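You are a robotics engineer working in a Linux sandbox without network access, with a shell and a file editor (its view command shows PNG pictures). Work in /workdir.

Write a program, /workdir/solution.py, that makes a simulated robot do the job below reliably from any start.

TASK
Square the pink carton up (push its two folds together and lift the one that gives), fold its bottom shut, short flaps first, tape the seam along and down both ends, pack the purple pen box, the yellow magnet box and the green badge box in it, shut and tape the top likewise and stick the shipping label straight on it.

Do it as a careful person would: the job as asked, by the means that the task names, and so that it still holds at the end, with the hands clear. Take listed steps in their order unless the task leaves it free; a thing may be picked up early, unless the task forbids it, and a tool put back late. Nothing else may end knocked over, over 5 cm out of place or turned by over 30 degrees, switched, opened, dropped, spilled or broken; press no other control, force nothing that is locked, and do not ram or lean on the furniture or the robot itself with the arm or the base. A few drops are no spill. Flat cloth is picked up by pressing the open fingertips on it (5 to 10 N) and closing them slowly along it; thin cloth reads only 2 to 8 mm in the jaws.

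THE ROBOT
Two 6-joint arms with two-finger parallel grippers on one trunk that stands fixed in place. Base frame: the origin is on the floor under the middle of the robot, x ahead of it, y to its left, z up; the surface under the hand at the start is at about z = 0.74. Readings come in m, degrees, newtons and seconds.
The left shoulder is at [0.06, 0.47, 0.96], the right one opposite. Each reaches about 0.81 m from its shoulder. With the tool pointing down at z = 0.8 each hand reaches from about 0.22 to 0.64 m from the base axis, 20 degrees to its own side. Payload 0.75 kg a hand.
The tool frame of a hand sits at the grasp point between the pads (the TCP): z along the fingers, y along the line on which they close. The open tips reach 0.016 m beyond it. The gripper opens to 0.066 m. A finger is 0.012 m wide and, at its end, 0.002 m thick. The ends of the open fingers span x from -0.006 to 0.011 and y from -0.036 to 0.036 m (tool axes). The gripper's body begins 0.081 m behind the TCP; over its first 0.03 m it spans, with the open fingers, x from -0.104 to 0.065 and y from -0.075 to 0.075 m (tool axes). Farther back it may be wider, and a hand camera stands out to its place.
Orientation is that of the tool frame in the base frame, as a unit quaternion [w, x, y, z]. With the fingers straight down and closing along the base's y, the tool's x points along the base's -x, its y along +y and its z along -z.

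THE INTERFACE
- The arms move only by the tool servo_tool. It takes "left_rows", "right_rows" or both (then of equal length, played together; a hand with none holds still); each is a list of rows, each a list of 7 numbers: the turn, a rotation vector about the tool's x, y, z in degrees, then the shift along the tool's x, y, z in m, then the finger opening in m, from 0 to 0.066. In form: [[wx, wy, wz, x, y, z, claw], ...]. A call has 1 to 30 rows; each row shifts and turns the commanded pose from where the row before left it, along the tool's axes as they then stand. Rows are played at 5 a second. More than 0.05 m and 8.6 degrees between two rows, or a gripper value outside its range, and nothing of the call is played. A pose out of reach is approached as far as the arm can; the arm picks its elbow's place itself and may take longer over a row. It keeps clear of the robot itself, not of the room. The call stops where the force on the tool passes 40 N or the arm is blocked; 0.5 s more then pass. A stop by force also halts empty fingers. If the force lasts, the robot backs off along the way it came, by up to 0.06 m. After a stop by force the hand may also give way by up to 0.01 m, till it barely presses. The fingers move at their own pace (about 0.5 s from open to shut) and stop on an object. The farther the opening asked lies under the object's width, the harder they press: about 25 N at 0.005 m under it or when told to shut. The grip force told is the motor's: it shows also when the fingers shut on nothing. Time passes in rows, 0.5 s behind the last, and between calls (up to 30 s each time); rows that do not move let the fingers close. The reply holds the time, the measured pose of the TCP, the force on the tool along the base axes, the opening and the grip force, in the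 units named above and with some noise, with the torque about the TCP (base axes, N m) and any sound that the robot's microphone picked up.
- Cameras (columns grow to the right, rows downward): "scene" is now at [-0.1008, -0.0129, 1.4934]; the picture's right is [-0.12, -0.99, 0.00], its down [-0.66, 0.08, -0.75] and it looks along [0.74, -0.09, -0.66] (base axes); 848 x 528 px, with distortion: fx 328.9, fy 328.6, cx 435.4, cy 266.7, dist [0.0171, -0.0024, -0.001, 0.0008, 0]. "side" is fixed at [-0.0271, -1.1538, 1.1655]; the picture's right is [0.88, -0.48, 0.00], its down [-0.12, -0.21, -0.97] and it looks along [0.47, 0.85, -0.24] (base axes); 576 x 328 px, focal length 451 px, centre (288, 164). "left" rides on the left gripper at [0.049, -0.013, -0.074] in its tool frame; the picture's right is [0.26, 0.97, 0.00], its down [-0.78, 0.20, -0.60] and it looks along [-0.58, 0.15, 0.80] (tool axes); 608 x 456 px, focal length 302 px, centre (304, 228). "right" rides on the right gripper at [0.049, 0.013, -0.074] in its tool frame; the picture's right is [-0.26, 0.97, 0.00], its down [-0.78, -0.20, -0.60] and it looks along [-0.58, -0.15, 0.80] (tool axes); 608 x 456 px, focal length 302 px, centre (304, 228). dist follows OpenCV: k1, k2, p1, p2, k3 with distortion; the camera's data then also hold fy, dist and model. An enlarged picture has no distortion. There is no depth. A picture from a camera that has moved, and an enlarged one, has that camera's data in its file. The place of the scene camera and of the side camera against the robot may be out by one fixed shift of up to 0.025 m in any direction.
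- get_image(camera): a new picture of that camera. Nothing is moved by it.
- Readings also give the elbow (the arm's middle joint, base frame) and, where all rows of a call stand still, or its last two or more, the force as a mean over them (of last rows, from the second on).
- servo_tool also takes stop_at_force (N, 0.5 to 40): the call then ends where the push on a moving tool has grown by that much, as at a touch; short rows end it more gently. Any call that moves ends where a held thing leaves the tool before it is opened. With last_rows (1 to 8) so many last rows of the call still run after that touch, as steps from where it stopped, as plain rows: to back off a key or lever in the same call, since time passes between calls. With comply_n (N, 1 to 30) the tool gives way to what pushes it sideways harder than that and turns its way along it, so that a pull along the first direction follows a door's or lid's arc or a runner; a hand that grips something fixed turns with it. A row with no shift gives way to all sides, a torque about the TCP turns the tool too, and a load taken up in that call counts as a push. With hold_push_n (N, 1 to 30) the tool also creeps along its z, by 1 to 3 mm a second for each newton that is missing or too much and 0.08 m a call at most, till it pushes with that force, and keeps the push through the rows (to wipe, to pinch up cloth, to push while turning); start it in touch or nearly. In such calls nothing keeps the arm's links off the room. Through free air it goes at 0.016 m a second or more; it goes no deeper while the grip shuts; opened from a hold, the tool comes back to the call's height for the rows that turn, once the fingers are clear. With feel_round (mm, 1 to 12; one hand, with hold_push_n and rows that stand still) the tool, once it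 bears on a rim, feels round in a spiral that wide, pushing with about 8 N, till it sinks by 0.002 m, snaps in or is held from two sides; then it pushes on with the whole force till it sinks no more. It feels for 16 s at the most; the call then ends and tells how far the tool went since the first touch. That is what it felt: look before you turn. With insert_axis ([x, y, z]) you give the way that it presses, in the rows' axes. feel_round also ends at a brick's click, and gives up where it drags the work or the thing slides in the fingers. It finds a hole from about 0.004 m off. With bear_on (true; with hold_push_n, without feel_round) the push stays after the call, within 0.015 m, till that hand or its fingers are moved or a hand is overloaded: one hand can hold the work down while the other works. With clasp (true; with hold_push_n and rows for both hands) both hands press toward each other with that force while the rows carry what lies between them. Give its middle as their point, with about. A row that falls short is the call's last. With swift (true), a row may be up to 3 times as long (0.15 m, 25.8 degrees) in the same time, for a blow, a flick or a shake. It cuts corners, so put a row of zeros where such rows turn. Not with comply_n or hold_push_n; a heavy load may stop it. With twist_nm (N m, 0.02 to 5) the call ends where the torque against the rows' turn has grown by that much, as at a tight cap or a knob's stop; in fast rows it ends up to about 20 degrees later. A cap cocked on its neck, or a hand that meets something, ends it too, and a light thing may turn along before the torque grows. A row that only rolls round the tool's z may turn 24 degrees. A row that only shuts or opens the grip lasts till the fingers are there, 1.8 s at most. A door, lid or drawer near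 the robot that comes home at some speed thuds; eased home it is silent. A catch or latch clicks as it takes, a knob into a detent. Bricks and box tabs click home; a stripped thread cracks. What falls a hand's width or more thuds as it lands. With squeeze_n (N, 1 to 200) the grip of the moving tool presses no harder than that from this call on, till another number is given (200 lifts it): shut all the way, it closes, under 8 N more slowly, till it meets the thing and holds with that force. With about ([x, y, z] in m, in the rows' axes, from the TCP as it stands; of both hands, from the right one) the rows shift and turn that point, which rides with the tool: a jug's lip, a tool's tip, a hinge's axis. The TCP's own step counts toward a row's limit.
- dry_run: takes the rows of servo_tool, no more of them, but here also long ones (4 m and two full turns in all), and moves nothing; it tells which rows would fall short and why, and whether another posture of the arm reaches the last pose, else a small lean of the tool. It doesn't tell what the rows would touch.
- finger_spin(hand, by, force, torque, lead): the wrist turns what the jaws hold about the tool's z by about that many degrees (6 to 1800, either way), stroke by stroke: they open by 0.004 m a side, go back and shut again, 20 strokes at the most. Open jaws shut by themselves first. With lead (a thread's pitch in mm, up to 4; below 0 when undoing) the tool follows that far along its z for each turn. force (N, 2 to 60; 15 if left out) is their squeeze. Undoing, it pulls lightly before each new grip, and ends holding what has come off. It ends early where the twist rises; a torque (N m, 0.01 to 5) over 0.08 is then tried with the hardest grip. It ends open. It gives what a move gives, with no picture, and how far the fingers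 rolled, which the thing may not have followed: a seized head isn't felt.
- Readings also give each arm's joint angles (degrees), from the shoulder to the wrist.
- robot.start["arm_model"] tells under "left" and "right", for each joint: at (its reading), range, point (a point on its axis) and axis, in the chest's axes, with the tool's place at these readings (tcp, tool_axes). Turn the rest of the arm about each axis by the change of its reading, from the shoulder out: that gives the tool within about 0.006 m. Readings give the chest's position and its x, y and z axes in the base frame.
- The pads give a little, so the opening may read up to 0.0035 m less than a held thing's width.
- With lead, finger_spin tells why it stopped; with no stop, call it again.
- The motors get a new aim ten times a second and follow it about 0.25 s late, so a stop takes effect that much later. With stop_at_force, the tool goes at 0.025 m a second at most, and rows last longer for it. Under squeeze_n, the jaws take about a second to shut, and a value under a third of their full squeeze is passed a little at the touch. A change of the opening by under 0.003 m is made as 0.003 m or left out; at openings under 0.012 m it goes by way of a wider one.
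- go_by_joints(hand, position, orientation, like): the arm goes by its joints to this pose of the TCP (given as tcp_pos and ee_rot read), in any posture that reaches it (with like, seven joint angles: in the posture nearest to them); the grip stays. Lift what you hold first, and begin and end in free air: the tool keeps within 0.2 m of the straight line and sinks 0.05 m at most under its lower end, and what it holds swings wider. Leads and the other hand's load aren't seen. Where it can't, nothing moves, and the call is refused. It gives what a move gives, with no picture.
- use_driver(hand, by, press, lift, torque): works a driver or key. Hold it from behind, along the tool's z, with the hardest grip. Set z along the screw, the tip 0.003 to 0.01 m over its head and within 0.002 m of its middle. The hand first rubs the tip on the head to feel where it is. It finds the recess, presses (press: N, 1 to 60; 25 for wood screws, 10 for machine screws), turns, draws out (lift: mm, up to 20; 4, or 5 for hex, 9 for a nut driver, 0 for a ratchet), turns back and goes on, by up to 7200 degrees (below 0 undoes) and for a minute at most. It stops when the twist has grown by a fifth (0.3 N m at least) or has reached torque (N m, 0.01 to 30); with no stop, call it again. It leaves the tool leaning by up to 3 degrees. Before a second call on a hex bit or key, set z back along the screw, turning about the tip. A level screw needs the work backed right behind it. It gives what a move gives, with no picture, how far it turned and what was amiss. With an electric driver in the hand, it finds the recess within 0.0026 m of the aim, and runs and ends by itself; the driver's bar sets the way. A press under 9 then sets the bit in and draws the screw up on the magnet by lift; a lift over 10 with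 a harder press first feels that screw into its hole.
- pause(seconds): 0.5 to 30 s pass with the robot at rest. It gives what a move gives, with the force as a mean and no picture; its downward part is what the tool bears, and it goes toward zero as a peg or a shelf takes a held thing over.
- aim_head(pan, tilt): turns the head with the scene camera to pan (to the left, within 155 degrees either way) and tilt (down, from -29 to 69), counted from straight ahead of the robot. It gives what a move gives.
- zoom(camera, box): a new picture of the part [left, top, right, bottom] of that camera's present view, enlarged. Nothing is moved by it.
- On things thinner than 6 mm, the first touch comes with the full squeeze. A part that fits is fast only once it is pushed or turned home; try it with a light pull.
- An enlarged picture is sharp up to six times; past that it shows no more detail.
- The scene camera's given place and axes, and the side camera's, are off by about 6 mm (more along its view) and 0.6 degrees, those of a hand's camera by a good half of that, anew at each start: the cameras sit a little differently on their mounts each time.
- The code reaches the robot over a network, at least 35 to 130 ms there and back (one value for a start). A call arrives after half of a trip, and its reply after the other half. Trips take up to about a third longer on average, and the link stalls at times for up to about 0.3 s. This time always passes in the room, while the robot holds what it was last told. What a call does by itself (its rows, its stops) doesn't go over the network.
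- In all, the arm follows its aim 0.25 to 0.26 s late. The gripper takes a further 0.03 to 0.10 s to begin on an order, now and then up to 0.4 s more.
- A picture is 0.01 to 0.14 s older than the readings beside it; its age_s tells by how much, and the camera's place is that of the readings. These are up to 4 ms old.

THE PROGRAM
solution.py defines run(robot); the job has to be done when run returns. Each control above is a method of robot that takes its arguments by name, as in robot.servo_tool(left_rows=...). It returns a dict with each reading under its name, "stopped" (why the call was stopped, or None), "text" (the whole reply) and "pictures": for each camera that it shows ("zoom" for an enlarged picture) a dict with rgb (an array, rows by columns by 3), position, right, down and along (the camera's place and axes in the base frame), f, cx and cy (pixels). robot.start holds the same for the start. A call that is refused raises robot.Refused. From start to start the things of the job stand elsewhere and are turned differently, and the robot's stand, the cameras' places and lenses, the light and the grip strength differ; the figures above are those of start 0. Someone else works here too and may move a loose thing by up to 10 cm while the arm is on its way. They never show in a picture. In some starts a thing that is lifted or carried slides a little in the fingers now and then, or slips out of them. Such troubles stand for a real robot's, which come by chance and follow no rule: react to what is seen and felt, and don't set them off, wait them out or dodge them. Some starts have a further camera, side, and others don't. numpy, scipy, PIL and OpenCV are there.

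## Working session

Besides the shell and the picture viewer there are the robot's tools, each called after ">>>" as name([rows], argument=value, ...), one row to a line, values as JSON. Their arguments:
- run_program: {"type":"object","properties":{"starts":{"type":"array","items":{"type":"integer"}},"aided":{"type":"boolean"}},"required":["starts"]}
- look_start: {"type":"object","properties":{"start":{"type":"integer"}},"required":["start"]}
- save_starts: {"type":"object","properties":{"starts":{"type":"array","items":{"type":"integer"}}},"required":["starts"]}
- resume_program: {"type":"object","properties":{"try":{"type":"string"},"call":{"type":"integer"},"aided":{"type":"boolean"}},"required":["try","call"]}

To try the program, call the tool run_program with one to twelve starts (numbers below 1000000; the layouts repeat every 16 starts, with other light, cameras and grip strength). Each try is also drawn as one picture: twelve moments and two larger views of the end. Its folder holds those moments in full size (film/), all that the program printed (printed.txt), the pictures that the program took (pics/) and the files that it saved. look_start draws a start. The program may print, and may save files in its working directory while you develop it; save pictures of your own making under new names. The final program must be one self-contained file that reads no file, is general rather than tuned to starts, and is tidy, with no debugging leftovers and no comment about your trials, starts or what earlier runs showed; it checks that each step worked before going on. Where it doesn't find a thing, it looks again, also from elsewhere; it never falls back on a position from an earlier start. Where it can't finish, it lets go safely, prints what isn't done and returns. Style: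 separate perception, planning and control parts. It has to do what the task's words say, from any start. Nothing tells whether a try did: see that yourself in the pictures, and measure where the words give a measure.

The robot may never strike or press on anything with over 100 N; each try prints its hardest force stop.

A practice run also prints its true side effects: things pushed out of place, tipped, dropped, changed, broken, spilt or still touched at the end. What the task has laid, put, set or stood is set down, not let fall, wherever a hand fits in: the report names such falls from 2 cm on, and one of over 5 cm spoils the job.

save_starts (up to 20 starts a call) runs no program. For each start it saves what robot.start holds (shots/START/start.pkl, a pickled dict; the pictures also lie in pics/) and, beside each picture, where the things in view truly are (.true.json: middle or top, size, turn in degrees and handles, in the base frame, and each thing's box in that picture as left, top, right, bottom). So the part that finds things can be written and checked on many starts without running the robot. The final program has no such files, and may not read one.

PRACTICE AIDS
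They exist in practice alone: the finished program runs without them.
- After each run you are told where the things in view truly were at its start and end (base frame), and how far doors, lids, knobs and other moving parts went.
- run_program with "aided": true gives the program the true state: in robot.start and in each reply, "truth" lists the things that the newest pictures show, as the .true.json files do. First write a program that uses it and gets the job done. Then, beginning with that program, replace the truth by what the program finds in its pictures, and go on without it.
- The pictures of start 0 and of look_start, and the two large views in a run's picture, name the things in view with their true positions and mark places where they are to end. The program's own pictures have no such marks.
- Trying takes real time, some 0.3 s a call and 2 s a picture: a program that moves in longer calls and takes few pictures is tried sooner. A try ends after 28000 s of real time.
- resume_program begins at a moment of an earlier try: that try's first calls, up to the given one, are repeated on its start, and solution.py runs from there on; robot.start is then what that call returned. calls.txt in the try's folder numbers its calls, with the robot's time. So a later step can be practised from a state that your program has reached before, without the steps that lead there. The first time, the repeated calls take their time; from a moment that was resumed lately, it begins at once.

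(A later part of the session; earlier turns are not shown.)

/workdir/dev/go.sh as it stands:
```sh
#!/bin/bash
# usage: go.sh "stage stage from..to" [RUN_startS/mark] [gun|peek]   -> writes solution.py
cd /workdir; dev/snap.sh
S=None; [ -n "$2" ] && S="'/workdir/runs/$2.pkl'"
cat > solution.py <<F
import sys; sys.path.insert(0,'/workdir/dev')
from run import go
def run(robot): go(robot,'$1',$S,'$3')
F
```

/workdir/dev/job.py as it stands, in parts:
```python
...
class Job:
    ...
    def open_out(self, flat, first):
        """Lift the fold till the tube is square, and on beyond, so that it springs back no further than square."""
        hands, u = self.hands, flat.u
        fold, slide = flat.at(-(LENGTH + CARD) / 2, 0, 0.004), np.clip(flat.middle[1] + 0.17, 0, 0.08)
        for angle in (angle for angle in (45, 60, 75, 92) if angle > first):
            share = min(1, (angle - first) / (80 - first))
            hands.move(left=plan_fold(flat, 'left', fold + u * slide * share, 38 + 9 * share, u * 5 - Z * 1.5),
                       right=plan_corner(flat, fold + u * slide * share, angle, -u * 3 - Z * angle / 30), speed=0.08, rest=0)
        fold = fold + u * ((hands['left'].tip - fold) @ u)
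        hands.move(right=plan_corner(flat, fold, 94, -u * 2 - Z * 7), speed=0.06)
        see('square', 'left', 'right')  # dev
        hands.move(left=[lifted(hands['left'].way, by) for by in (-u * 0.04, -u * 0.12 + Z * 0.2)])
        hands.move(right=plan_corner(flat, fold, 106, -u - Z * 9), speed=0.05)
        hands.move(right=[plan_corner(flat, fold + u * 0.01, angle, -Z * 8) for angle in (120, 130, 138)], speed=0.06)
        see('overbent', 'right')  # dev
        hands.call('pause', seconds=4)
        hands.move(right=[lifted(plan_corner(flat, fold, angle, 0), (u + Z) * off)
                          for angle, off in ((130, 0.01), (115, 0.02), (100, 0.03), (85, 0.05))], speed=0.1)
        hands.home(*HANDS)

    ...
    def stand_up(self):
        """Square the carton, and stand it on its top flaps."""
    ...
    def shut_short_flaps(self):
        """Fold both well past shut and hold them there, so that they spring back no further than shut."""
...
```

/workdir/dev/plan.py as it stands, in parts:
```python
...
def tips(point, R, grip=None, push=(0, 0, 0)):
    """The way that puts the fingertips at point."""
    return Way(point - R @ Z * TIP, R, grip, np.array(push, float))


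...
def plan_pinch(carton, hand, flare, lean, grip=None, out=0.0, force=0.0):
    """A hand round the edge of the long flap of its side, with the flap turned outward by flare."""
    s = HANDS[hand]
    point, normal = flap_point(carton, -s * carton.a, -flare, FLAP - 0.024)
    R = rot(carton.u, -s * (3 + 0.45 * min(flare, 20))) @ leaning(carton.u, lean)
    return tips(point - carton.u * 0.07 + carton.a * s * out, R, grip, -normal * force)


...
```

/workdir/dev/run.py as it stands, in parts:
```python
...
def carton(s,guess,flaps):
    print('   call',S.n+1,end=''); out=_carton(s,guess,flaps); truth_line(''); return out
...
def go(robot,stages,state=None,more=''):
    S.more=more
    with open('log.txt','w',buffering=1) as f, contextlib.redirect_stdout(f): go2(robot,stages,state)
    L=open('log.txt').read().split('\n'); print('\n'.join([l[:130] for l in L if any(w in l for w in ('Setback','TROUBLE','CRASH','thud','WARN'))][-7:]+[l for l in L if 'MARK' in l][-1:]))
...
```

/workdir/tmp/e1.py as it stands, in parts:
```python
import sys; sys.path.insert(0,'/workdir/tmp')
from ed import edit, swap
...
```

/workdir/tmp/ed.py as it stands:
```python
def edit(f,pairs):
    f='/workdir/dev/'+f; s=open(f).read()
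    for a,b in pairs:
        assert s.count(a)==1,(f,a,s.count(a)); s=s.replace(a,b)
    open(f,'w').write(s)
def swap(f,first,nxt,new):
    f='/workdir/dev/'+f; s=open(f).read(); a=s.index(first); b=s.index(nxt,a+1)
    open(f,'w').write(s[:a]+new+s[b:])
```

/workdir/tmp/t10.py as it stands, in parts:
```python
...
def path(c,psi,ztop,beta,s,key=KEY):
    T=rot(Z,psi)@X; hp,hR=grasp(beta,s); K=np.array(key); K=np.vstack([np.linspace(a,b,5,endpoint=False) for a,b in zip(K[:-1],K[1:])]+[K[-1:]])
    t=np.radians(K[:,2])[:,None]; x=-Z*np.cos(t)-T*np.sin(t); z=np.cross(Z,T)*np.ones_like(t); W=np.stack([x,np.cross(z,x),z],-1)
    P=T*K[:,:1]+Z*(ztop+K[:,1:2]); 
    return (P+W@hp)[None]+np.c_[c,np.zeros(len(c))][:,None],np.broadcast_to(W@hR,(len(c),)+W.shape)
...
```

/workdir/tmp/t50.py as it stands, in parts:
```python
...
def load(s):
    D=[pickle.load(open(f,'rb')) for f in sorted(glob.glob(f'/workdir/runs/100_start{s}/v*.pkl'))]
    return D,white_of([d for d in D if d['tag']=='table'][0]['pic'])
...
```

```bash
cd /workdir; grep -v -E "room|true |carton \[|gripped|hangs" runs/136_start77/log.txt | sed -E 's/gun misfit \[[^]]*\]/gm/' | cut -c1-110 | head -90
```

```text
   gm [ 0.504 -0.36   0.769] [0. 0. 1.]
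   gm [ 0.546 -0.538  0.769] [ 0.  0. -1.]
   gun fetched   R [ 620 -457  797] miss [-1  1  4] F [-4  0 19] gap 14.8 call 251
   gun laid      R [ 486 -491  797] miss [ 2 -4  4] F [ 7  1 14] gap 14.8 call 252
   gm [ 0.413 -0.565  0.769] [ 0.  0. -1.]
   gun fetched   R [ 644 -455  752] miss [-1 -1 -2] F [1 0 1] gap 22.1 call 265
   gun laid      R [ 403 -499  763] miss [ 8 -1 10] F [-9  0 23] gap 21.8 call 268
   gm [ 0.65  -0.493  0.769] [0. 0. 1.]
=== drop 0.19 -0.06 -25 -0.13 call 273
   gm [ 0.65  -0.494  0.769] [0. 0. 1.]
   gm [ 0.65  -0.493  0.769] [0. 0. 1.]
   NOTE thud
MARK drop2 call 289 t 476
   gm [ 0.428 -0.317  0.892] [ 0.4 -0.9  0. ]
   gun fetched   R [ 609 -436  748] miss [-2  1 -4] F [-1  0  1] gap 33.8 call 299
   gun laid      R [ 527 -554  772] miss [-1  1 -1] F [-4  0 -1] gap 33.7 call 302
   gm [ 0.437 -0.301  0.769] [0. 0. 1.]
   gun fetched   R [ 500 -484  748] miss [-2 -1 -1] F [0 0 2] gap 22.1 call 315
   gun laid      R [ 449 -489  749] miss [-2  1  1] F [-4  0  2] gap 21.8 call 318
   gm [ 0.636 -0.491  0.769] [0. 0. 1.]
=== drop 0.17 -0.04 -30 0 call 323
   gm [ 0.636 -0.49   0.769] [0. 0. 1.]
   gm [ 0.636 -0.49   0.769] [0. 0. 1.]
   NOTE thud
MARK drop3 call 339 t 561
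   gm [ 0.488 -0.202  0.769] [0. 0. 1.]
   gm [ 0.501 -0.167  0.752] [0.1 1.  0. ]
   STOP call 365 stopped in row 1 (right hand): the held thing left the tool; the commanded pose is now the me
Setback: stopped in row 1 (right hand): the held thing left the tool; the commanded pose is now the measured o
   gm [ 0.475 -0.196  0.752] [0.1 1.  0. ]
   gm [ 0.646 -0.122  0.769] [0. 0. 1.]
   gm [ 0.54  -0.127  0.769] [0. 0. 1.]
   gm [ 0.539 -0.125  0.769] [0. 0. 1.]
   gun fetched   R [ 676 -274  749] miss [ 1 -6 -1] F [-1 -1  3] gap 26.8 call 406
   gun laid      R [ 449 -492  752] miss [2 2 3] F [-5  0  6] gap 22.5 call 409
   gm [ 0.653 -0.5    0.769] [0. 0. 1.]
=== drop 0.19 -0.1 0 -0.13 call 414
   gm [ 0.653 -0.5    0.769] [0. 0. 1.]
   gm [ 0.654 -0.501  0.769] [0. 0. 1.]
MARK drop4 call 430 t 693
   gm [ 0.31  -0.323  0.769] [ 0.  0. -1.]
   gun fetched   R [ 541 -420  751] miss [-2  0 -2] F [0 0 1] gap 22.0 call 440
   gun laid      R [ 401 -499  760] miss [6 0 7] F [-8  0 19] gap 21.8 call 443
   gm [ 0.639 -0.495  0.769] [0. 0. 1.]
=== drop 0.16 -0.03 -15 0 call 448
   gm [ 0.639 -0.496  0.769] [0. 0. 1.]
   gm [ 0.639 -0.495  0.769] [0. 0. 1.]
   NOTE thud
MARK drop5 call 462 t 760
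   gm [ 0.745 -0.365  0.769] [ 0.  0. -1.]
   gm [ 0.739 -0.364  0.769] [ 0.  0. -1.]
   gm [ 0.595 -0.207  0.892] [ 0.4 -0.9  0. ]
   gun fetched   R [ 606 -208  868] miss [0 3 1] F [-3 -1  0] gap 54.7 call 483
   gun laid      R [ 496 -355  864] miss [ 0 -1 -3] F [3 1 0] gap 54.0 call 484
   gm [ 0.494 -0.32   0.769] [0. 0. 1.]
   gm [ 0.49  -0.325  0.769] [0. 0. 1.]
   gm [ 0.505 -0.409  0.769] [0. 0. 1.]
   gm [ 0.632 -0.465  0.769] [ 0.  0. -1.]
   gm [ 0.506 -0.361  0.892] [ 0.4 -0.9  0. ]
   gun fetched   R [ 716 -256  766] miss [ 5  3 11] F [-1  0  8] gap 33.8 call 513
   gun laid      R [ 544 -457  771] miss [-2 -1 -3] F [ 0  1 -1] gap 33.8 call 516
   gm [ 0.332 -0.353  0.769] [0. 0. 1.]
   gm [ 0.247 -0.416  0.752] [0.1 1.  0. ]
   gun fetched   R [ 495 -449  741] miss [-2  2 -1] F [0 0 1] gap 21.2 call 530
   gun laid      R [ 554 -489  781] miss [2 3 8] F [-4  2  7] gap 19.6 call 533
   gm [ 0.334 -0.428  0.769] [0. 0. 1.]
   gun fetched   R [ 517 -486  747] miss [-1 -2 -2] F [0 0 1] gap 22.0 call 546
   gun laid      R [ 452 -491  750] miss [ 0 -1  2] F [-5  0  7] gap 22.0 call 549
   gm [ 0.643 -0.493  0.769] [0. 0. 1.]
MARK fix call 554 t 906
```

```bash
cd /workdir; cat tmp/st.py; for r in runs/129_start7[3-9] runs/129_start8* runs/128_*; do echo -n "$(basename $r) lying: "; grep -E "^   tube Place" $r/log.txt | tail -1 | awk '{printf "%.1f ", $NF}'; grep -E "true .* th " $r/log.txt | head -5 | sed -E 's/.* th ([0-9]+).*/\1/' | tr '\n' ' '; echo; done
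```

```text
import re,glob,sys
for f in sorted(glob.glob('/workdir/runs/12[5-9]_*/log.txt')+glob.glob('/workdir/runs/13*_*/log.txt')):
    L=open(f).read().split('\n')
    k=next((i for i,l in enumerate(L) if 'short flaps   L' in l),None)
    if k is None or (len(sys.argv)>1 and not re.search(sys.argv[1],f)): continue
    car=lambda l:re.search(r'\] \[([^\]]*)\] \[([^\]]*)\]',l)
    b=next(car(l) for l in L[k::-1] if '  carton' in l); a=next(car(l) for l in L[k:] if '  carton' in l)
    g=lambda m:[float(x) for x in (m.group(1)+' '+m.group(2)).split()]
    b,a=g(b),g(a); mm=lambda l:re.search(r'miss (\[[^\]]*\]) F (\[[^\]]*\])',l).group(1).replace('  ',' ')
    print(f.split('/')[3][2:].replace('start',''),'th %.0f>%.0f'%(b[3],a[3]),'d %.0f %.0f yaw %.0f'%(a[0]-b[0],a[1]-b[1],a[2]-b[2]),mm(L[k]),mm(L[k+1]))
129_start73 lying: 90.9 88 88 88 87 88 
129_start74 lying: 90.5 86 86 86 87 88 
129_start75 lying: 90.5 88 88 88 87 88 
129_start76 lying: 90.3 87 87 87 85 62 
129_start77 lying: 90.5 88 88 88 87 88 
129_start78 lying: 90.3 2 87 87 87 87 
129_start79 lying: 90.5 90 90 90 88 88 
129_start80 lying: 90.6 87 87 87 86 88 
129_start81 lying: 91.1 90 90 90 86 88 
129_start82 lying: 90.7 88 88 88 87 89 
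129_start83 lying: 90.4 88 88 88 87 88 
129_start84 lying: 90.5 87 87 87 87 88 
128_start65 lying: 90.6 88 88 88 86 88 
128_start66 lying: 91.0 88 88 88 87 88 
128_start67 lying: 90.5 89 89 89 87 88 
128_start68 lying: 90.6 2 88 88 88 87 
128_start69 lying: 90.6 89 89 89 87 88 
128_start70 lying: 90.3 89 89 89 87 88 
128_start71 lying: 90.4 87 87 87 87 88 
128_start72 lying: 90.7 2 88 88 88 87 
```

```bash
cd /workdir; grep -h "overbent" runs/129_*/log.txt | cut -c1-100; sed -i 's/for angle in (120, 130, 138)\], speed=0.06)/for angle in (120, 132, 143)], speed=0.06)/; s/for angle, off in ((130, 0.01), (115, 0.02)/for angle, off in ((133, 0.01), (115, 0.02)/' dev/job.py; grep -n "143\|(133" dev/job.py | cut -c1-160
cat > solution.py <<'EOF'
import sys; sys.path.insert(0,'/workdir/dev')
from run import *
def short(j): j.shut_short_flaps()
def run(robot): go(robot,['survey','clear_table','stand_up',short],None,'')
EOF
dev/snap.sh
```

```text
   overbent      R [ 410 -196  861] miss [ 3 -6  8] F [-5 -8 19] gap 65.3 call 148
   overbent      R [ 421 -192  864] miss [  9 -11  11] F [-2 -9 18] gap 65.9 call 126
   overbent      R [ 420 -194  867] miss [  8 -13  14] F [ -3 -13  24] gap 66.0 call 149
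   overbent      R [ 445 -200  863] miss [  5 -12   9] F [ -4 -10  21] gap 65.9 call 144
   overbent      R [ 422 -193  863] miss [  6 -10  10] F [ -3 -10  18] gap 66.1 call 147
   overbent      R [ 420 -197  867] miss [  7 -14  14] F [ -6 -11  24] gap 65.1 call 148
   overbent      R [ 417 -193  863] miss [ 4 -8  9] F [ -3 -10  22] gap 66.0 call 145
   overbent      R [ 421 -191  863] miss [ 6 -8 10] F [ -3 -10  20] gap 65.3 call 148
   overbent      R [ 421 -197  862] miss [ 5 -7  9] F [-6 -9 19] gap 65.3 call 132
   overbent      R [ 418 -196  861] miss [ 5 -5  8] F [-1 -8 17] gap 66.1 call 147
   overbent      R [ 418 -193  866] miss [ 6 -8 13] F [ -7 -11  25] gap 65.1 call 141
   overbent      R [ 418 -196  863] miss [ 4 -7 10] F [ -2 -10  18] gap 66.0 call 147
449:        hands.move(right=[plan_corner(flat, fold + u * 0.01, angle, -Z * 8) for angle in (120, 132, 143)], speed=0.06)
453:                          for angle, off in ((133, 0.01), (115, 0.02), (100, 0.03), (85, 0.05))], speed=0.1)
```

>>> run_program(starts=[76,74,80,60], aided=true)

```text
start 76: the program ran to its end; ended at 288 s after 189 calls; force stops 0; side effects: none; picture: runs/137_start76/film.png
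truly, at the start (base frame, m): pink carton middle [0.475, -0.061, 0.742], turned -91.0 degrees; purple pen box middle [0.539, 0.237, 0.755], turned -154.0 degrees; pink carton inside top [0.43, -0.06, 0.828], turned -91.0 degrees; yellow magnet box middle [0.369, 0.138, 0.756], turned -79.0 degrees; green badge box middle [0.468, 0.104, 0.758], turned -173.0 degrees; shipping label middle [0.707, 0.169, 0.815], turned -59.0 degrees; pink carton back bottom flap middle [0.377, -0.229, 0.752], turned to 0.0 degrees (shut 90.0, open 0.0); pink carton front bottom flap middle [0.381, -0.059, 0.742], turned to 0.0 degrees (shut 90.0, open 0.0); pink carton left bottom flap middle [0.386, -0.024, 0.749], turned to 0.0 degrees (shut 90.0, open 0.0); pink carton right bottom flap middle [0.38, -0.264, 0.745], turned to -0.0 degrees (shut 90.0, open 0.0); pink carton back wall middle [0.471, -0.231, 0.752], turned to 178.0 degrees (shut 90.0, open 0.0); pink carton left wall middle [0.476, -0.026, 0.749], turned to 2.0 degrees (shut 90.0, open 0.0); pink carton right wall middle [0.47, -0.266, 0.745], turned to 2.0 degrees (shut 90.0, open 0.0); pink carton back top flap middle [0.564, -0.234, 0.752], turned to 0.0 degrees (shut 90.0, open 0.0); pink carton front top flap middle [0.569, -0.064, 0.742], turned to 0.0 degrees (shut 90.0, open 0.0); pink carton left top flap middle [0.566, -0.028, 0.749], turned to 0.0 degrees (shut 90.0, open 0.0)
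truly, at the end (base frame, m): pink carton middle [0.353, -0.085, 0.876], turned -70.0 degrees; purple pen box middle [0.501, 0.269, 0.755], turned 165.0 degrees; pink carton inside top [0.434, -0.055, 0.921], turned -70.0 degrees; yellow magnet box middle [0.417, 0.396, 0.756], turned -14.0 degrees; green badge box middle [0.503, 0.347, 0.758], turned 165.0 degrees; shipping label middle [0.707, 0.169, 0.815], turned -59.0 degrees; pink carton right wall middle [0.478, -0.172, 0.876], turned to 87.7 degrees (shut 90.0, open 0.0); pink carton front bottom flap middle [0.341, -0.09, 0.968], turned to -17.8 degrees (shut 90.0, open 0.0); teal tape gun middle [0.544, -0.466, 0.769], turned 10.0 degrees; pink carton right bottom flap middle [0.465, -0.132, 0.914], turned to 102.3 degrees (shut 90.0, open 0.0)
truly, parts that move: pink carton back bottom flap turns from 90 (shut) to 0 (open) degrees: 0 at the start, -43.6 to 0 on the way, -20.1 at the end; pink carton front bottom flap turns from 90 (shut) to 0 (open) degrees: 0 at the start, -39.3 to 0.1 on the way, -17.8 at the end; pink carton left bottom flap turns from 90 (shut) to 0 (open) degrees: 0 at the start, 0 to 149.7 on the way, 101.8 at the end; pink carton right bottom flap turns from 90 (shut) to 0 (open) degrees: -0 at the start, -0 to 158.8 on the way, 102.3 at the end; pink carton back wall turns from 90 (shut) to 0 (open) degrees: 178 at the start, 45 to 178 on the way, 92.3 at the end; pink carton left wall turns from 90 (shut) to 0 (open) degrees: 2 at the start, 2 to 135 on the way, 87.7 at the end; pink carton right wall turns from 90 (shut) to 0 (open) degrees: 2 at the start, 2 to 135 on the way, 87.7 at the end; pink carton back top flap turns from 90 (shut) to 0 (open) degrees: 0 at the start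, 0 to 1.3 on the way, 1.2 at the end
MARK short call 189 t 288

start 74: the program ran to its end; ended at 280 s after 180 calls; force stops 0; side effects: none; picture: runs/137_start74/film.png
truly, at the start (base frame, m): pink carton middle [0.475, -0.117, 0.742], turned -93.0 degrees; purple pen box middle [0.463, 0.152, 0.755], turned -2.0 degrees; pink carton inside top [0.431, -0.114, 0.828], turned -93.0 degrees; yellow magnet box middle [0.415, 0.081, 0.756], turned -1.0 degrees; green badge box middle [0.445, 0.248, 0.758], turned -98.0 degrees; shipping label middle [0.624, 0.174, 0.815], turned -111.0 degrees; pink carton back bottom flap middle [0.373, -0.282, 0.752], turned to 0.0 degrees (shut 90.0, open 0.0); pink carton front bottom flap middle [0.382, -0.112, 0.742], turned to 0.0 degrees (shut 90.0, open 0.0); pink carton left bottom flap middle [0.387, -0.077, 0.749], turned to 0.0 degrees (shut 90.0, open 0.0); pink carton back wall middle [0.467, -0.286, 0.752], turned to 178.0 degrees (shut 90.0, open 0.0); pink carton right bottom flap middle [0.375, -0.317, 0.745], turned to -0.0 degrees (shut 90.0, open 0.0); pink carton left wall middle [0.477, -0.082, 0.749], turned to 2.0 degrees (shut 90.0, open 0.0); pink carton back top flap middle [0.561, -0.291, 0.752], turned to 0.0 degrees (shut 90.0, open 0.0); pink carton front top flap middle [0.569, -0.121, 0.742], turned to 0.0 degrees (shut 90.0, open 0.0); pink carton left top flap middle [0.567, -0.086, 0.749], turned to 0.0 degrees (shut 90.0, open 0.0); teal tape gun middle [0.494, -0.516, 0.769], turned 10.0 degrees
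truly, at the end (base frame, m): pink carton middle [0.324, -0.079, 0.876], turned -72.0 degrees; purple pen box middle [0.461, 0.347, 0.755], turned -15.0 degrees; pink carton inside top [0.406, -0.053, 0.921], turned -72.0 degrees; yellow magnet box middle [0.501, 0.422, 0.756], turned -15.0 degrees; green badge box middle [0.445, 0.248, 0.758], turned -98.0 degrees; shipping label middle [0.624, 0.174, 0.815], turned -111.0 degrees; teal tape gun middle [0.494, -0.516, 0.769], turned 10.0 degrees; pink carton right wall middle [0.444, -0.172, 0.876], turned to 87.7 degrees (shut 90.0, open 0.0); pink carton right bottom flap middle [0.433, -0.131, 0.915], turned to 101.2 degrees (shut 90.0, open 0.0); pink carton front bottom flap middle [0.311, -0.083, 0.968], turned to -17.7 degrees (shut 90.0, open 0.0); pink carton right top flap middle [0.444, -0.172, 0.787], turned to 0.0 degrees (shut 90.0, open 0.0)
truly, parts that move: pink carton back bottom flap turns from 90 (shut) to 0 (open) degrees: 0 at the start, -39.9 to 0.1 on the way, -18.3 at the end; pink carton front bottom flap turns from 90 (shut) to 0 (open) degrees: 0 at the start, -39 to 1 on the way, -17.7 at the end; pink carton left bottom flap turns from 90 (shut) to 0 (open) degrees: 0 at the start, 0 to 146.4 on the way, 100.4 at the end; pink carton back wall turns from 90 (shut) to 0 (open) degrees: 178 at the start, 45 to 178 on the way, 92.3 at the end; pink carton right bottom flap turns from 90 (shut) to 0 (open) degrees: -0 at the start, -0 to 159 on the way, 101.2 at the end; pink carton left wall turns from 90 (shut) to 0 (open) degrees: 2 at the start, 2 to 135 on the way, 87.7 at the end; pink carton back top flap turns from 90 (shut) to 0 (open) degrees: 0 at the start, 0 to 2.7 on the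 way, 1.5 at the end; pink carton front top flap turns from 90 (shut) to 0 (open) degrees: 0 at the start, 0 to 1.2 on the way, 0 at the end
Setback: the yellow box has moved
MARK short call 180 t 280

start 80: the program ran to its end; ended at 309 s after 206 calls; force stops 0; side effects: none; picture: runs/137_start80/film.png
truly, at the start (base frame, m): purple pen box middle [0.449, 0.227, 0.755], turned 104.0 degrees; pink carton inside top [0.44, -0.108, 0.828], turned -94.0 degrees; yellow magnet box middle [0.347, 0.117, 0.756], turned 147.0 degrees; green badge box middle [0.484, 0.087, 0.758], turned -165.0 degrees; shipping label middle [0.653, 0.113, 0.815], turned -112.0 degrees; pink carton left bottom flap middle [0.397, -0.069, 0.749], turned to 0.0 degrees (shut 90.0, open 0.0); pink carton front bottom flap middle [0.39, -0.104, 0.742], turned to 0.0 degrees (shut 90.0, open 0.0); pink carton back bottom flap middle [0.379, -0.274, 0.752], turned to 0.0 degrees (shut 90.0, open 0.0); pink carton left wall middle [0.486, -0.076, 0.749], turned to 2.0 degrees (shut 90.0, open 0.0); pink carton right bottom flap middle [0.38, -0.309, 0.745], turned to -0.0 degrees (shut 90.0, open 0.0); pink carton back wall middle [0.473, -0.28, 0.752], turned to 178.0 degrees (shut 90.0, open 0.0); pink carton left top flap middle [0.576, -0.082, 0.749], turned to 0.0 degrees (shut 90.0, open 0.0); label feeder middle [0.677, 0.103, 0.777], turned -112.0 degrees; pink carton front top flap middle [0.578, -0.117, 0.742], turned to 0.0 degrees (shut 90.0, open 0.0); pink carton back top flap middle [0.566, -0.286, 0.752], turned to 0.0 degrees (shut 90.0, open 0.0)
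truly, at the end (base frame, m): pink carton middle [0.338, -0.085, 0.876], turned -69.0 degrees; purple pen box middle [0.468, 0.27, 0.755], turned 165.0 degrees; pink carton inside top [0.419, -0.054, 0.921], turned -69.0 degrees; yellow magnet box middle [0.471, 0.369, 0.756], turned 165.0 degrees; green badge box middle [0.393, 0.419, 0.758], turned 164.0 degrees; shipping label middle [0.653, 0.113, 0.815], turned -112.0 degrees; teal tape gun middle [0.494, -0.516, 0.769], turned 10.0 degrees; pink carton right wall middle [0.464, -0.17, 0.876], turned to 88.0 degrees (shut 90.0, open 0.0); pink carton right bottom flap middle [0.45, -0.13, 0.918], turned to 96.8 degrees (shut 90.0, open 0.0); pink carton front bottom flap middle [0.326, -0.09, 0.968], turned to -17.2 degrees (shut 90.0, open 0.0); pink carton right top flap middle [0.464, -0.17, 0.787], turned to 0.1 degrees (shut 90.0, open 0.0)
truly, parts that move: pink carton left bottom flap turns from 90 (shut) to 0 (open) degrees: 0 at the start, 0 to 147.1 on the way, 89.7 at the end; pink carton front bottom flap turns from 90 (shut) to 0 (open) degrees: 0 at the start, -38 to 0 on the way, -17.2 at the end; pink carton back bottom flap turns from 90 (shut) to 0 (open) degrees: 0 at the start, -39.7 to 0.5 on the way, -18 at the end; pink carton left wall turns from 90 (shut) to 0 (open) degrees: 2 at the start, 2 to 135 on the way, 88 at the end; pink carton right bottom flap turns from 90 (shut) to 0 (open) degrees: -0 at the start, -0 to 158.4 on the way, 96.8 at the end; pink carton back wall turns from 90 (shut) to 0 (open) degrees: 178 at the start, 45 to 178 on the way, 92 at the end; pink carton left top flap turns from 90 (shut) to 0 (open) degrees: 0 at the start, 0 to 0 on the way, 0 at the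 end; pink carton front top flap turns from 90 (shut) to 0 (open) degrees: 0 at the start, 0 to 1.5 on the way, 0.5 at the end
Setback: stopped in row 5 (left hand): the held thing left the tool; the commanded pose is now the measured one
MARK short call 206 t 309

start 60: the program ran to its end; ended at 313 s after 203 calls; force stops 0; side effects: none; picture: runs/137_start60/film.png
truly, at the start (base frame, m): pink carton middle [0.475, -0.061, 0.742], turned -91.0 degrees; purple pen box middle [0.539, 0.237, 0.755], turned -154.0 degrees; pink carton inside top [0.43, -0.06, 0.828], turned -91.0 degrees; yellow magnet box middle [0.369, 0.138, 0.756], turned -79.0 degrees; green badge box middle [0.468, 0.104, 0.758], turned -173.0 degrees; shipping label middle [0.707, 0.169, 0.815], turned -59.0 degrees; pink carton back bottom flap middle [0.377, -0.229, 0.752], turned to 0.0 degrees (shut 90.0, open 0.0); pink carton front bottom flap middle [0.381, -0.059, 0.742], turned to 0.0 degrees (shut 90.0, open 0.0); pink carton left bottom flap middle [0.386, -0.024, 0.749], turned to 0.0 degrees (shut 90.0, open 0.0); pink carton right bottom flap middle [0.38, -0.264, 0.745], turned to -0.0 degrees (shut 90.0, open 0.0); pink carton back wall middle [0.471, -0.231, 0.752], turned to 178.0 degrees (shut 90.0, open 0.0); pink carton left wall middle [0.476, -0.026, 0.749], turned to 2.0 degrees (shut 90.0, open 0.0); pink carton right wall middle [0.47, -0.266, 0.745], turned to 2.0 degrees (shut 90.0, open 0.0); pink carton back top flap middle [0.564, -0.234, 0.752], turned to 0.0 degrees (shut 90.0, open 0.0); pink carton front top flap middle [0.569, -0.064, 0.742], turned to 0.0 degrees (shut 90.0, open 0.0); pink carton left top flap middle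 [0.566, -0.028, 0.749], turned to 0.0 degrees (shut 90.0, open 0.0)
truly, at the end (base frame, m): pink carton middle [0.349, -0.079, 0.876], turned -72.0 degrees; purple pen box middle [0.503, 0.268, 0.755], turned 165.0 degrees; pink carton inside top [0.432, -0.052, 0.921], turned -72.0 degrees; yellow magnet box middle [0.5, 0.372, 0.756], turned -13.0 degrees; green badge box middle [0.381, 0.395, 0.758], turned 165.0 degrees; shipping label middle [0.707, 0.169, 0.815], turned -59.0 degrees; pink carton right wall middle [0.471, -0.171, 0.876], turned to 88.0 degrees (shut 90.0, open 0.0); teal tape gun middle [0.544, -0.466, 0.769], turned 10.0 degrees; pink carton right bottom flap middle [0.459, -0.13, 0.918], turned to 97.3 degrees (shut 90.0, open 0.0); pink carton front bottom flap middle [0.337, -0.083, 0.968], turned to -17.8 degrees (shut 90.0, open 0.0)
truly, parts that move: pink carton back bottom flap turns from 90 (shut) to 0 (open) degrees: 0 at the start, -43 to 0 on the way, -19.8 at the end; pink carton front bottom flap turns from 90 (shut) to 0 (open) degrees: 0 at the start, -39.1 to 0 on the way, -17.8 at the end; pink carton left bottom flap turns from 90 (shut) to 0 (open) degrees: 0 at the start, 0 to 148 on the way, 90.3 at the end; pink carton right bottom flap turns from 90 (shut) to 0 (open) degrees: -0 at the start, -0 to 159 on the way, 97.3 at the end; pink carton back wall turns from 90 (shut) to 0 (open) degrees: 178 at the start, 45 to 178 on the way, 92 at the end; pink carton left wall turns from 90 (shut) to 0 (open) degrees: 2 at the start, 2 to 135 on the way, 88 at the end; pink carton right wall turns from 90 (shut) to 0 (open) degrees: 2 at the start, 2 to 135 on the way, 88 at the end; pink carton back top flap turns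 from 90 (shut) to 0 (open) degrees: 0 at the start, -0.7 to 1.4 on the way, 1.2 at the end
Setback: the fingers have missed the yellow box
MARK short call 203 t 313
```

```bash
cd /workdir; sed -i 's/for angle in (120, 132, 143)\], speed=0.06)/for angle in (120, 130, 138)], speed=0.06)/; s/for angle, off in ((133, 0.01), (115, 0.02)/for angle, off in ((130, 0.01), (115, 0.02)/' dev/job.py; for r in runs/137_*; do echo -n "$(basename $r) lying: "; grep -E "^   tube Place" $r/log.txt | tail -1 | awk '{printf "%.1f ", $NF}'; grep -E "true .* th " $r/log.txt | sed -E 's/.* th ([0-9]+).*/\1/' | tr '\n' ' '; echo; done; python3 - <<'EOF'
import pickle,glob,sys
sys.path.insert(0,'/workdir/dev')
for r in ('137_start76','137_start74','137_start80','137_start60','129_start76','129_start81'):
    out=[]
    for f in sorted(glob.glob(f'/workdir/runs/{r}/v*.pkl'))[:40]:
        t=pickle.load(open(f,'rb'))['truth']
        w=[(round(x['now'],1) if 'back' not in n else round(180-x['now'],1)) for n,x in t.items() if n.endswith('wall') and 'now' in x]
        if w and w[0]>20: out.append((f[-7:-4],w[0]))
    print(r,out[:9])
EOF
```

```text
137_start60 lying: 91.0 2 86 87 88 
137_start74 lying: 91.0 2 88 87 88 
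137_start76 lying: 90.6 87 87 88 
137_start80 lying: 90.8 2 89 86 88 
137_start76 [('152', 90.0), ('165', 86.9), ('166', 86.9), ('179', 87.2), ('189', 87.7)]
137_start74 [('143', 90.2), ('156', 87.9), ('157', 87.9), ('170', 87.4), ('180', 87.7)]
137_start80 [('169', 89.9), ('182', 88.6), ('183', 88.6), ('196', 86.2), ('206', 88.0)]
137_start60 [('166', 90.1), ('179', 86.3), ('180', 86.3), ('193', 87.2), ('203', 88.0)]
129_start76 [('149', 89.7), ('162', 86.9), ('163', 86.9), ('164', 86.9), ('165', 86.9), ('166', 86.9), ('167', 86.9), ('180', 85.3), ('190', 62.1)]
129_start81 [('137', 90.0), ('150', 89.9), ('151', 89.9), ('152', 89.9), ('153', 89.9), ('155', 89.9), ('168', 86.4), ('178', 87.9), ('179', 87.9)]
```

```bash
cd /workdir; python3 - <<'EOF'
import sys; sys.path.insert(0,'/workdir/tmp')
from ed import edit
edit('plan.py',[("    return tips(point - carton.u * 0.07 + carton.a * s * out, R, grip, -normal * force)","    return tips(point - carton.u * (0.07 + s * 0.008) + carton.a * s * out, R, grip, -normal * force)")])
EOF
grep MARK runs/137_start80/log.txt runs/137_start76/log.txt | grep stand
cat > solution.py <<'EOF'
import sys; sys.path.insert(0,'/workdir/dev')
from run import *
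def short(j): j.shut_short_flaps()
def run(robot): go(robot,[short],'/workdir/runs/137_start80/stand_up.pkl','')
EOF
```

```text
runs/137_start80/log.txt:MARK stand_up call 182 t 236
runs/137_start76/log.txt:MARK stand_up call 165 t 214
```

```bash
cd /workdir; dev/go.sh ".." ""; python3 dev/build.py old/solution_138.py | tail -2
```

```text
2066 lines
```

>>> run_program(starts=[85,86,87,88,89,90,91,92,93,94,95,96], aided=true)

```text
start 85: the program ran to its end; ended at 932 s after 526 calls; force stops 0; side effects: none; picture: runs/138_start85/film.png
truly, at the start (base frame, m): pink carton middle [0.401, -0.122, 0.742], turned -82.0 degrees; purple pen box middle [0.436, 0.176, 0.755], turned -10.0 degrees; pink carton inside top [0.357, -0.128, 0.828], turned -82.0 degrees; yellow magnet box middle [0.483, 0.081, 0.756], turned -35.0 degrees; green badge box middle [0.449, 0.291, 0.758], turned 64.0 degrees; shipping label middle [0.629, 0.096, 0.815], turned -72.0 degrees; pink carton left wall middle [0.396, -0.087, 0.749], turned to 2.0 degrees (shut 90.0, open 0.0); pink carton left bottom flap middle [0.307, -0.1, 0.749], turned to 0.0 degrees (shut 90.0, open 0.0); pink carton front bottom flap middle [0.308, -0.135, 0.742], turned to 0.0 degrees (shut 90.0, open 0.0); pink carton left top flap middle [0.485, -0.074, 0.749], turned to 0.0 degrees (shut 90.0, open 0.0); pink carton front top flap middle [0.494, -0.108, 0.742], turned to 0.0 degrees (shut 90.0, open 0.0); pink carton back wall middle [0.425, -0.29, 0.752], turned to 178.0 degrees (shut 90.0, open 0.0); pink carton back bottom flap middle [0.332, -0.303, 0.752], turned to 0.0 degrees (shut 90.0, open 0.0); pink carton back top flap middle [0.518, -0.276, 0.752],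 turned to 0.0 degrees (shut 90.0, open 0.0); pink carton right wall middle [0.43, -0.325, 0.745], turned to 2.0 degrees (shut 90.0, open 0.0); pink carton right bottom flap middle [0.341, -0.337, 0.745], turned to -0.0 degrees (shut 90.0, open 0.0)
truly, at the end (base frame, m): pink carton middle [0.361, -0.193, 0.792], turned 157.0 degrees; purple pen box middle [0.349, -0.134, 0.762], turned -26.0 degrees; pink carton inside top [0.395, -0.114, 0.748], turned 157.0 degrees; yellow magnet box middle [0.357, -0.054, 0.763], turned -23.0 degrees; green badge box middle [0.42, -0.083, 0.764], turned 157.0 degrees; shipping label middle [0.381, -0.15, 0.845], turned -113.0 degrees; teal tape gun middle [0.499, -0.514, 0.769], turned 9.0 degrees; pink carton front top flap middle [0.378, -0.154, 0.843], turned to 90.3 degrees (shut 90.0, open 0.0); pink carton left top flap middle [0.464, -0.145, 0.834], turned to 96.9 degrees (shut 90.0, open 0.0)
truly, parts that move: pink carton left wall turns from 90 (shut) to 0 (open) degrees: 2 at the start, 2 to 135 on the way, 87.7 at the end; pink carton left bottom flap turns from 90 (shut) to 0 (open) degrees: 0 at the start, 0 to 149.8 on the way, 89.7 at the end; pink carton front bottom flap turns from 90 (shut) to 0 (open) degrees: 0 at the start, -37.5 to 90.4 on the way, 90 at the end; pink carton left top flap turns from 90 (shut) to 0 (open) degrees: 0 at the start, 0 to 158.7 on the way, 96.9 at the end; pink carton front top flap turns from 90 (shut) to 0 (open) degrees: 0 at the start, -44 to 90.4 on the way, 90.3 at the end; pink carton back wall turns from 90 (shut) to 0 (open) degrees: 178 at the start, 45 to 178 on the way, 92.3 at the end; pink carton back bottom flap turns from 90 (shut) to 0 (open) degrees: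 0 at the start, -40.5 to 90.4 on the way, 90 at the end; pink carton back top flap turns from 90 (shut) to 0 (open) degrees: 0 at the start, -42.5 to 90.3 on the way, 90.2 at the end
MARK tidy_gun call 526 t 931

start 86: the program ran to its end; ended at 952 s after 521 calls; force stops 0; side effects: none; picture: runs/138_start86/film.png
truly, at the start (base frame, m): pink carton middle [0.434, -0.126, 0.742], turned -59.0 degrees; purple pen box middle [0.445, 0.173, 0.755], turned -1.0 degrees; pink carton inside top [0.395, -0.148, 0.828], turned -59.0 degrees; yellow magnet box middle [0.475, 0.267, 0.756], turned -1.0 degrees; green badge box middle [0.362, 0.057, 0.758], turned -71.0 degrees; shipping label middle [0.613, 0.137, 0.815], turned -75.0 degrees; pink carton left bottom flap middle [0.339, -0.142, 0.749], turned to 0.0 degrees (shut 90.0, open 0.0); pink carton front bottom flap middle [0.353, -0.174, 0.742], turned to 0.0 degrees (shut 90.0, open 0.0); pink carton left wall middle [0.416, -0.095, 0.749], turned to 2.0 degrees (shut 90.0, open 0.0); pink carton back bottom flap middle [0.44, -0.32, 0.752], turned to 0.0 degrees (shut 90.0, open 0.0); pink carton back wall middle [0.521, -0.272, 0.752], turned to 178.0 degrees (shut 90.0, open 0.0); pink carton left top flap middle [0.493, -0.049, 0.749], turned to 0.0 degrees (shut 90.0, open 0.0); pink carton front top flap middle [0.514, -0.078, 0.742], turned to 0.0 degrees (shut 90.0, open 0.0); pink carton right bottom flap middle [0.462, -0.348, 0.745], turned to -0.0 degrees (shut 90.0, open 0.0); label feeder middle [0.638, 0.144, 0.777], turned -75.0 degrees; pink carton back top flap middle [0.601, -0.223, 0.752], turned to 0.0 degrees (shut 90.0, open 0.0)
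truly, at the end (base frame, m): pink carton middle [0.366, -0.18, 0.792], turned 161.0 degrees; purple pen box middle [0.353, -0.12, 0.762], turned -20.0 degrees; pink carton inside top [0.394, -0.098, 0.748], turned 161.0 degrees; yellow magnet box middle [0.351, -0.044, 0.763], turned -20.0 degrees; green badge box middle [0.42, -0.067, 0.764], turned -18.0 degrees; shipping label middle [0.378, -0.132, 0.845], turned -109.0 degrees; teal tape gun middle [0.491, -0.515, 0.769], turned 10.0 degrees; pink carton front top flap middle [0.38, -0.139, 0.843], turned to 90.2 degrees (shut 90.0, open 0.0)
truly, parts that move: pink carton left bottom flap turns from 90 (shut) to 0 (open) degrees: 0 at the start, 0 to 153.5 on the way, 89.7 at the end; pink carton front bottom flap turns from 90 (shut) to 0 (open) degrees: 0 at the start, -38.7 to 90.4 on the way, 90 at the end; pink carton left wall turns from 90 (shut) to 0 (open) degrees: 2 at the start, 2 to 135 on the way, 87.7 at the end; pink carton back bottom flap turns from 90 (shut) to 0 (open) degrees: 0 at the start, -41.6 to 90.4 on the way, 90 at the end; pink carton back wall turns from 90 (shut) to 0 (open) degrees: 178 at the start, 45 to 178 on the way, 92.3 at the end; pink carton left top flap turns from 90 (shut) to 0 (open) degrees: 0 at the start, 0 to 158.1 on the way, 96.5 at the end; pink carton front top flap turns from 90 (shut) to 0 (open) degrees: 0 at the start, -43.7 to 90.4 on the way, 90.2 at the end; pink carton right bottom flap turns from 90 (shut) to 0 (open) degrees: -0 at the start, -0 to 158.8 on the way, 89.7 at the end
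/workdir/dev/cart.py:17: UserWarning: Optimal rotation is not uniquely or poorly defined for the given sets of vectors.
  R=Rot.align_vectors(B-B.mean(0),A-A.mean(0))[0].as_matrix(); c=B.mean(0)-R@A.mean(0)
MARK tidy_gun call 521 t 951

start 87: the program ran to its end; ended at 970 s after 527 calls; force stops 0; side effects: none; picture: runs/138_start87/film.png
truly, at the start (base frame, m): pink carton middle [0.409, -0.148, 0.742], turned -80.0 degrees; purple pen box middle [0.479, 0.257, 0.755], turned -38.0 degrees; pink carton inside top [0.365, -0.156, 0.828], turned -80.0 degrees; yellow magnet box middle [0.356, 0.043, 0.756], turned -151.0 degrees; green badge box middle [0.513, 0.071, 0.758], turned 86.0 degrees; shipping label middle [0.626, 0.142, 0.815], turned -78.0 degrees; pink carton left bottom flap middle [0.314, -0.13, 0.749], turned to 0.0 degrees (shut 90.0, open 0.0); pink carton front bottom flap middle [0.317, -0.165, 0.742], turned to 0.0 degrees (shut 90.0, open 0.0); pink carton left wall middle [0.403, -0.114, 0.749], turned to 2.0 degrees (shut 90.0, open 0.0); pink carton left top flap middle [0.491, -0.098, 0.749], turned to 0.0 degrees (shut 90.0, open 0.0); pink carton front top flap middle [0.501, -0.132, 0.742], turned to 0.0 degrees (shut 90.0, open 0.0); pink carton back bottom flap middle [0.347, -0.332, 0.752], turned to 0.0 degrees (shut 90.0, open 0.0); pink carton back wall middle [0.439, -0.315, 0.752], turned to 178.0 degrees (shut 90.0, open 0.0); label feeder middle [0.651, 0.147, 0.777], turned -78.0 degrees; pink carton back top flap middle [0.532, -0.299, 0.752], turned to 0.0 degrees (shut 90.0, open 0.0)
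truly, at the end (base frame, m): pink carton middle [0.369, -0.176, 0.792], turned 162.0 degrees; purple pen box middle [0.349, -0.115, 0.762], turned -18.0 degrees; pink carton inside top [0.396, -0.093, 0.748], turned 162.0 degrees; yellow magnet box middle [0.356, -0.04, 0.763], turned 162.0 degrees; green badge box middle [0.422, -0.062, 0.764], turned 161.0 degrees; shipping label middle [0.381, -0.126, 0.845], turned -108.0 degrees; teal tape gun middle [0.486, -0.514, 0.769], turned 9.0 degrees; pink carton front top flap middle [0.382, -0.135, 0.843], turned to 90.3 degrees (shut 90.0, open 0.0); pink carton left top flap middle [0.467, -0.118, 0.834], turned to 96.8 degrees (shut 90.0, open 0.0)
truly, parts that move: pink carton left bottom flap turns from 90 (shut) to 0 (open) degrees: 0 at the start, 0 to 154.2 on the way, 89.7 at the end; pink carton front bottom flap turns from 90 (shut) to 0 (open) degrees: 0 at the start, -40.3 to 90.4 on the way, 90 at the end; pink carton left wall turns from 90 (shut) to 0 (open) degrees: 2 at the start, 2 to 135 on the way, 87.7 at the end; pink carton left top flap turns from 90 (shut) to 0 (open) degrees: 0 at the start, 0 to 158.5 on the way, 96.8 at the end; pink carton front top flap turns from 90 (shut) to 0 (open) degrees: 0 at the start, -44.6 to 90.4 on the way, 90.3 at the end; pink carton back bottom flap turns from 90 (shut) to 0 (open) degrees: 0 at the start, -41.8 to 90.5 on the way, 90 at the end; pink carton back wall turns from 90 (shut) to 0 (open) degrees: 178 at the start, 45 to 178 on the way, 92.3 at the end; pink carton back top flap turns from 90 (shut) to 0 (open) degrees: 0 at the start, -46.3 to 90.3 on the way, 90.3 at the end
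MARK tidy_gun call 527 t 969

start 88: the program ran to its end; ended at 959 s after 542 calls; force stops 0; side effects: none; picture: runs/138_start88/film.png
truly, at the start (base frame, m): pink carton middle [0.447, -0.131, 0.742], turned -60.0 degrees; purple pen box middle [0.394, 0.109, 0.755], turned -106.0 degrees; pink carton inside top [0.408, -0.154, 0.828], turned -60.0 degrees; yellow magnet box middle [0.588, 0.238, 0.756], turned 145.0 degrees; green badge box middle [0.549, 0.103, 0.758], turned 163.0 degrees; shipping label middle [0.643, 0.091, 0.815], turned -87.0 degrees; pink carton left bottom flap middle [0.351, -0.146, 0.749], turned to 0.0 degrees (shut 90.0, open 0.0); pink carton front bottom flap middle [0.366, -0.179, 0.742], turned to 0.0 degrees (shut 90.0, open 0.0); pink carton left wall middle [0.429, -0.101, 0.749], turned to 2.0 degrees (shut 90.0, open 0.0); pink carton back bottom flap middle [0.451, -0.325, 0.752], turned to 0.0 degrees (shut 90.0, open 0.0); pink carton back wall middle [0.532, -0.278, 0.752], turned to 178.0 degrees (shut 90.0, open 0.0); pink carton left top flap middle [0.507, -0.056, 0.749], turned to 0.0 degrees (shut 90.0, open 0.0); pink carton right bottom flap middle [0.472, -0.354, 0.745], turned to -0.0 degrees (shut 90.0, open 0.0); pink carton front top flap middle [0.528, -0.084, 0.742], turned to 0.0 degrees (shut 90.0, open 0.0); pink carton back top flap middle [0.613, -0.231, 0.752], turned to 0.0 degrees (shut 90.0, open 0.0); label feeder middle [0.669, 0.092, 0.777], turned -87.0 degrees
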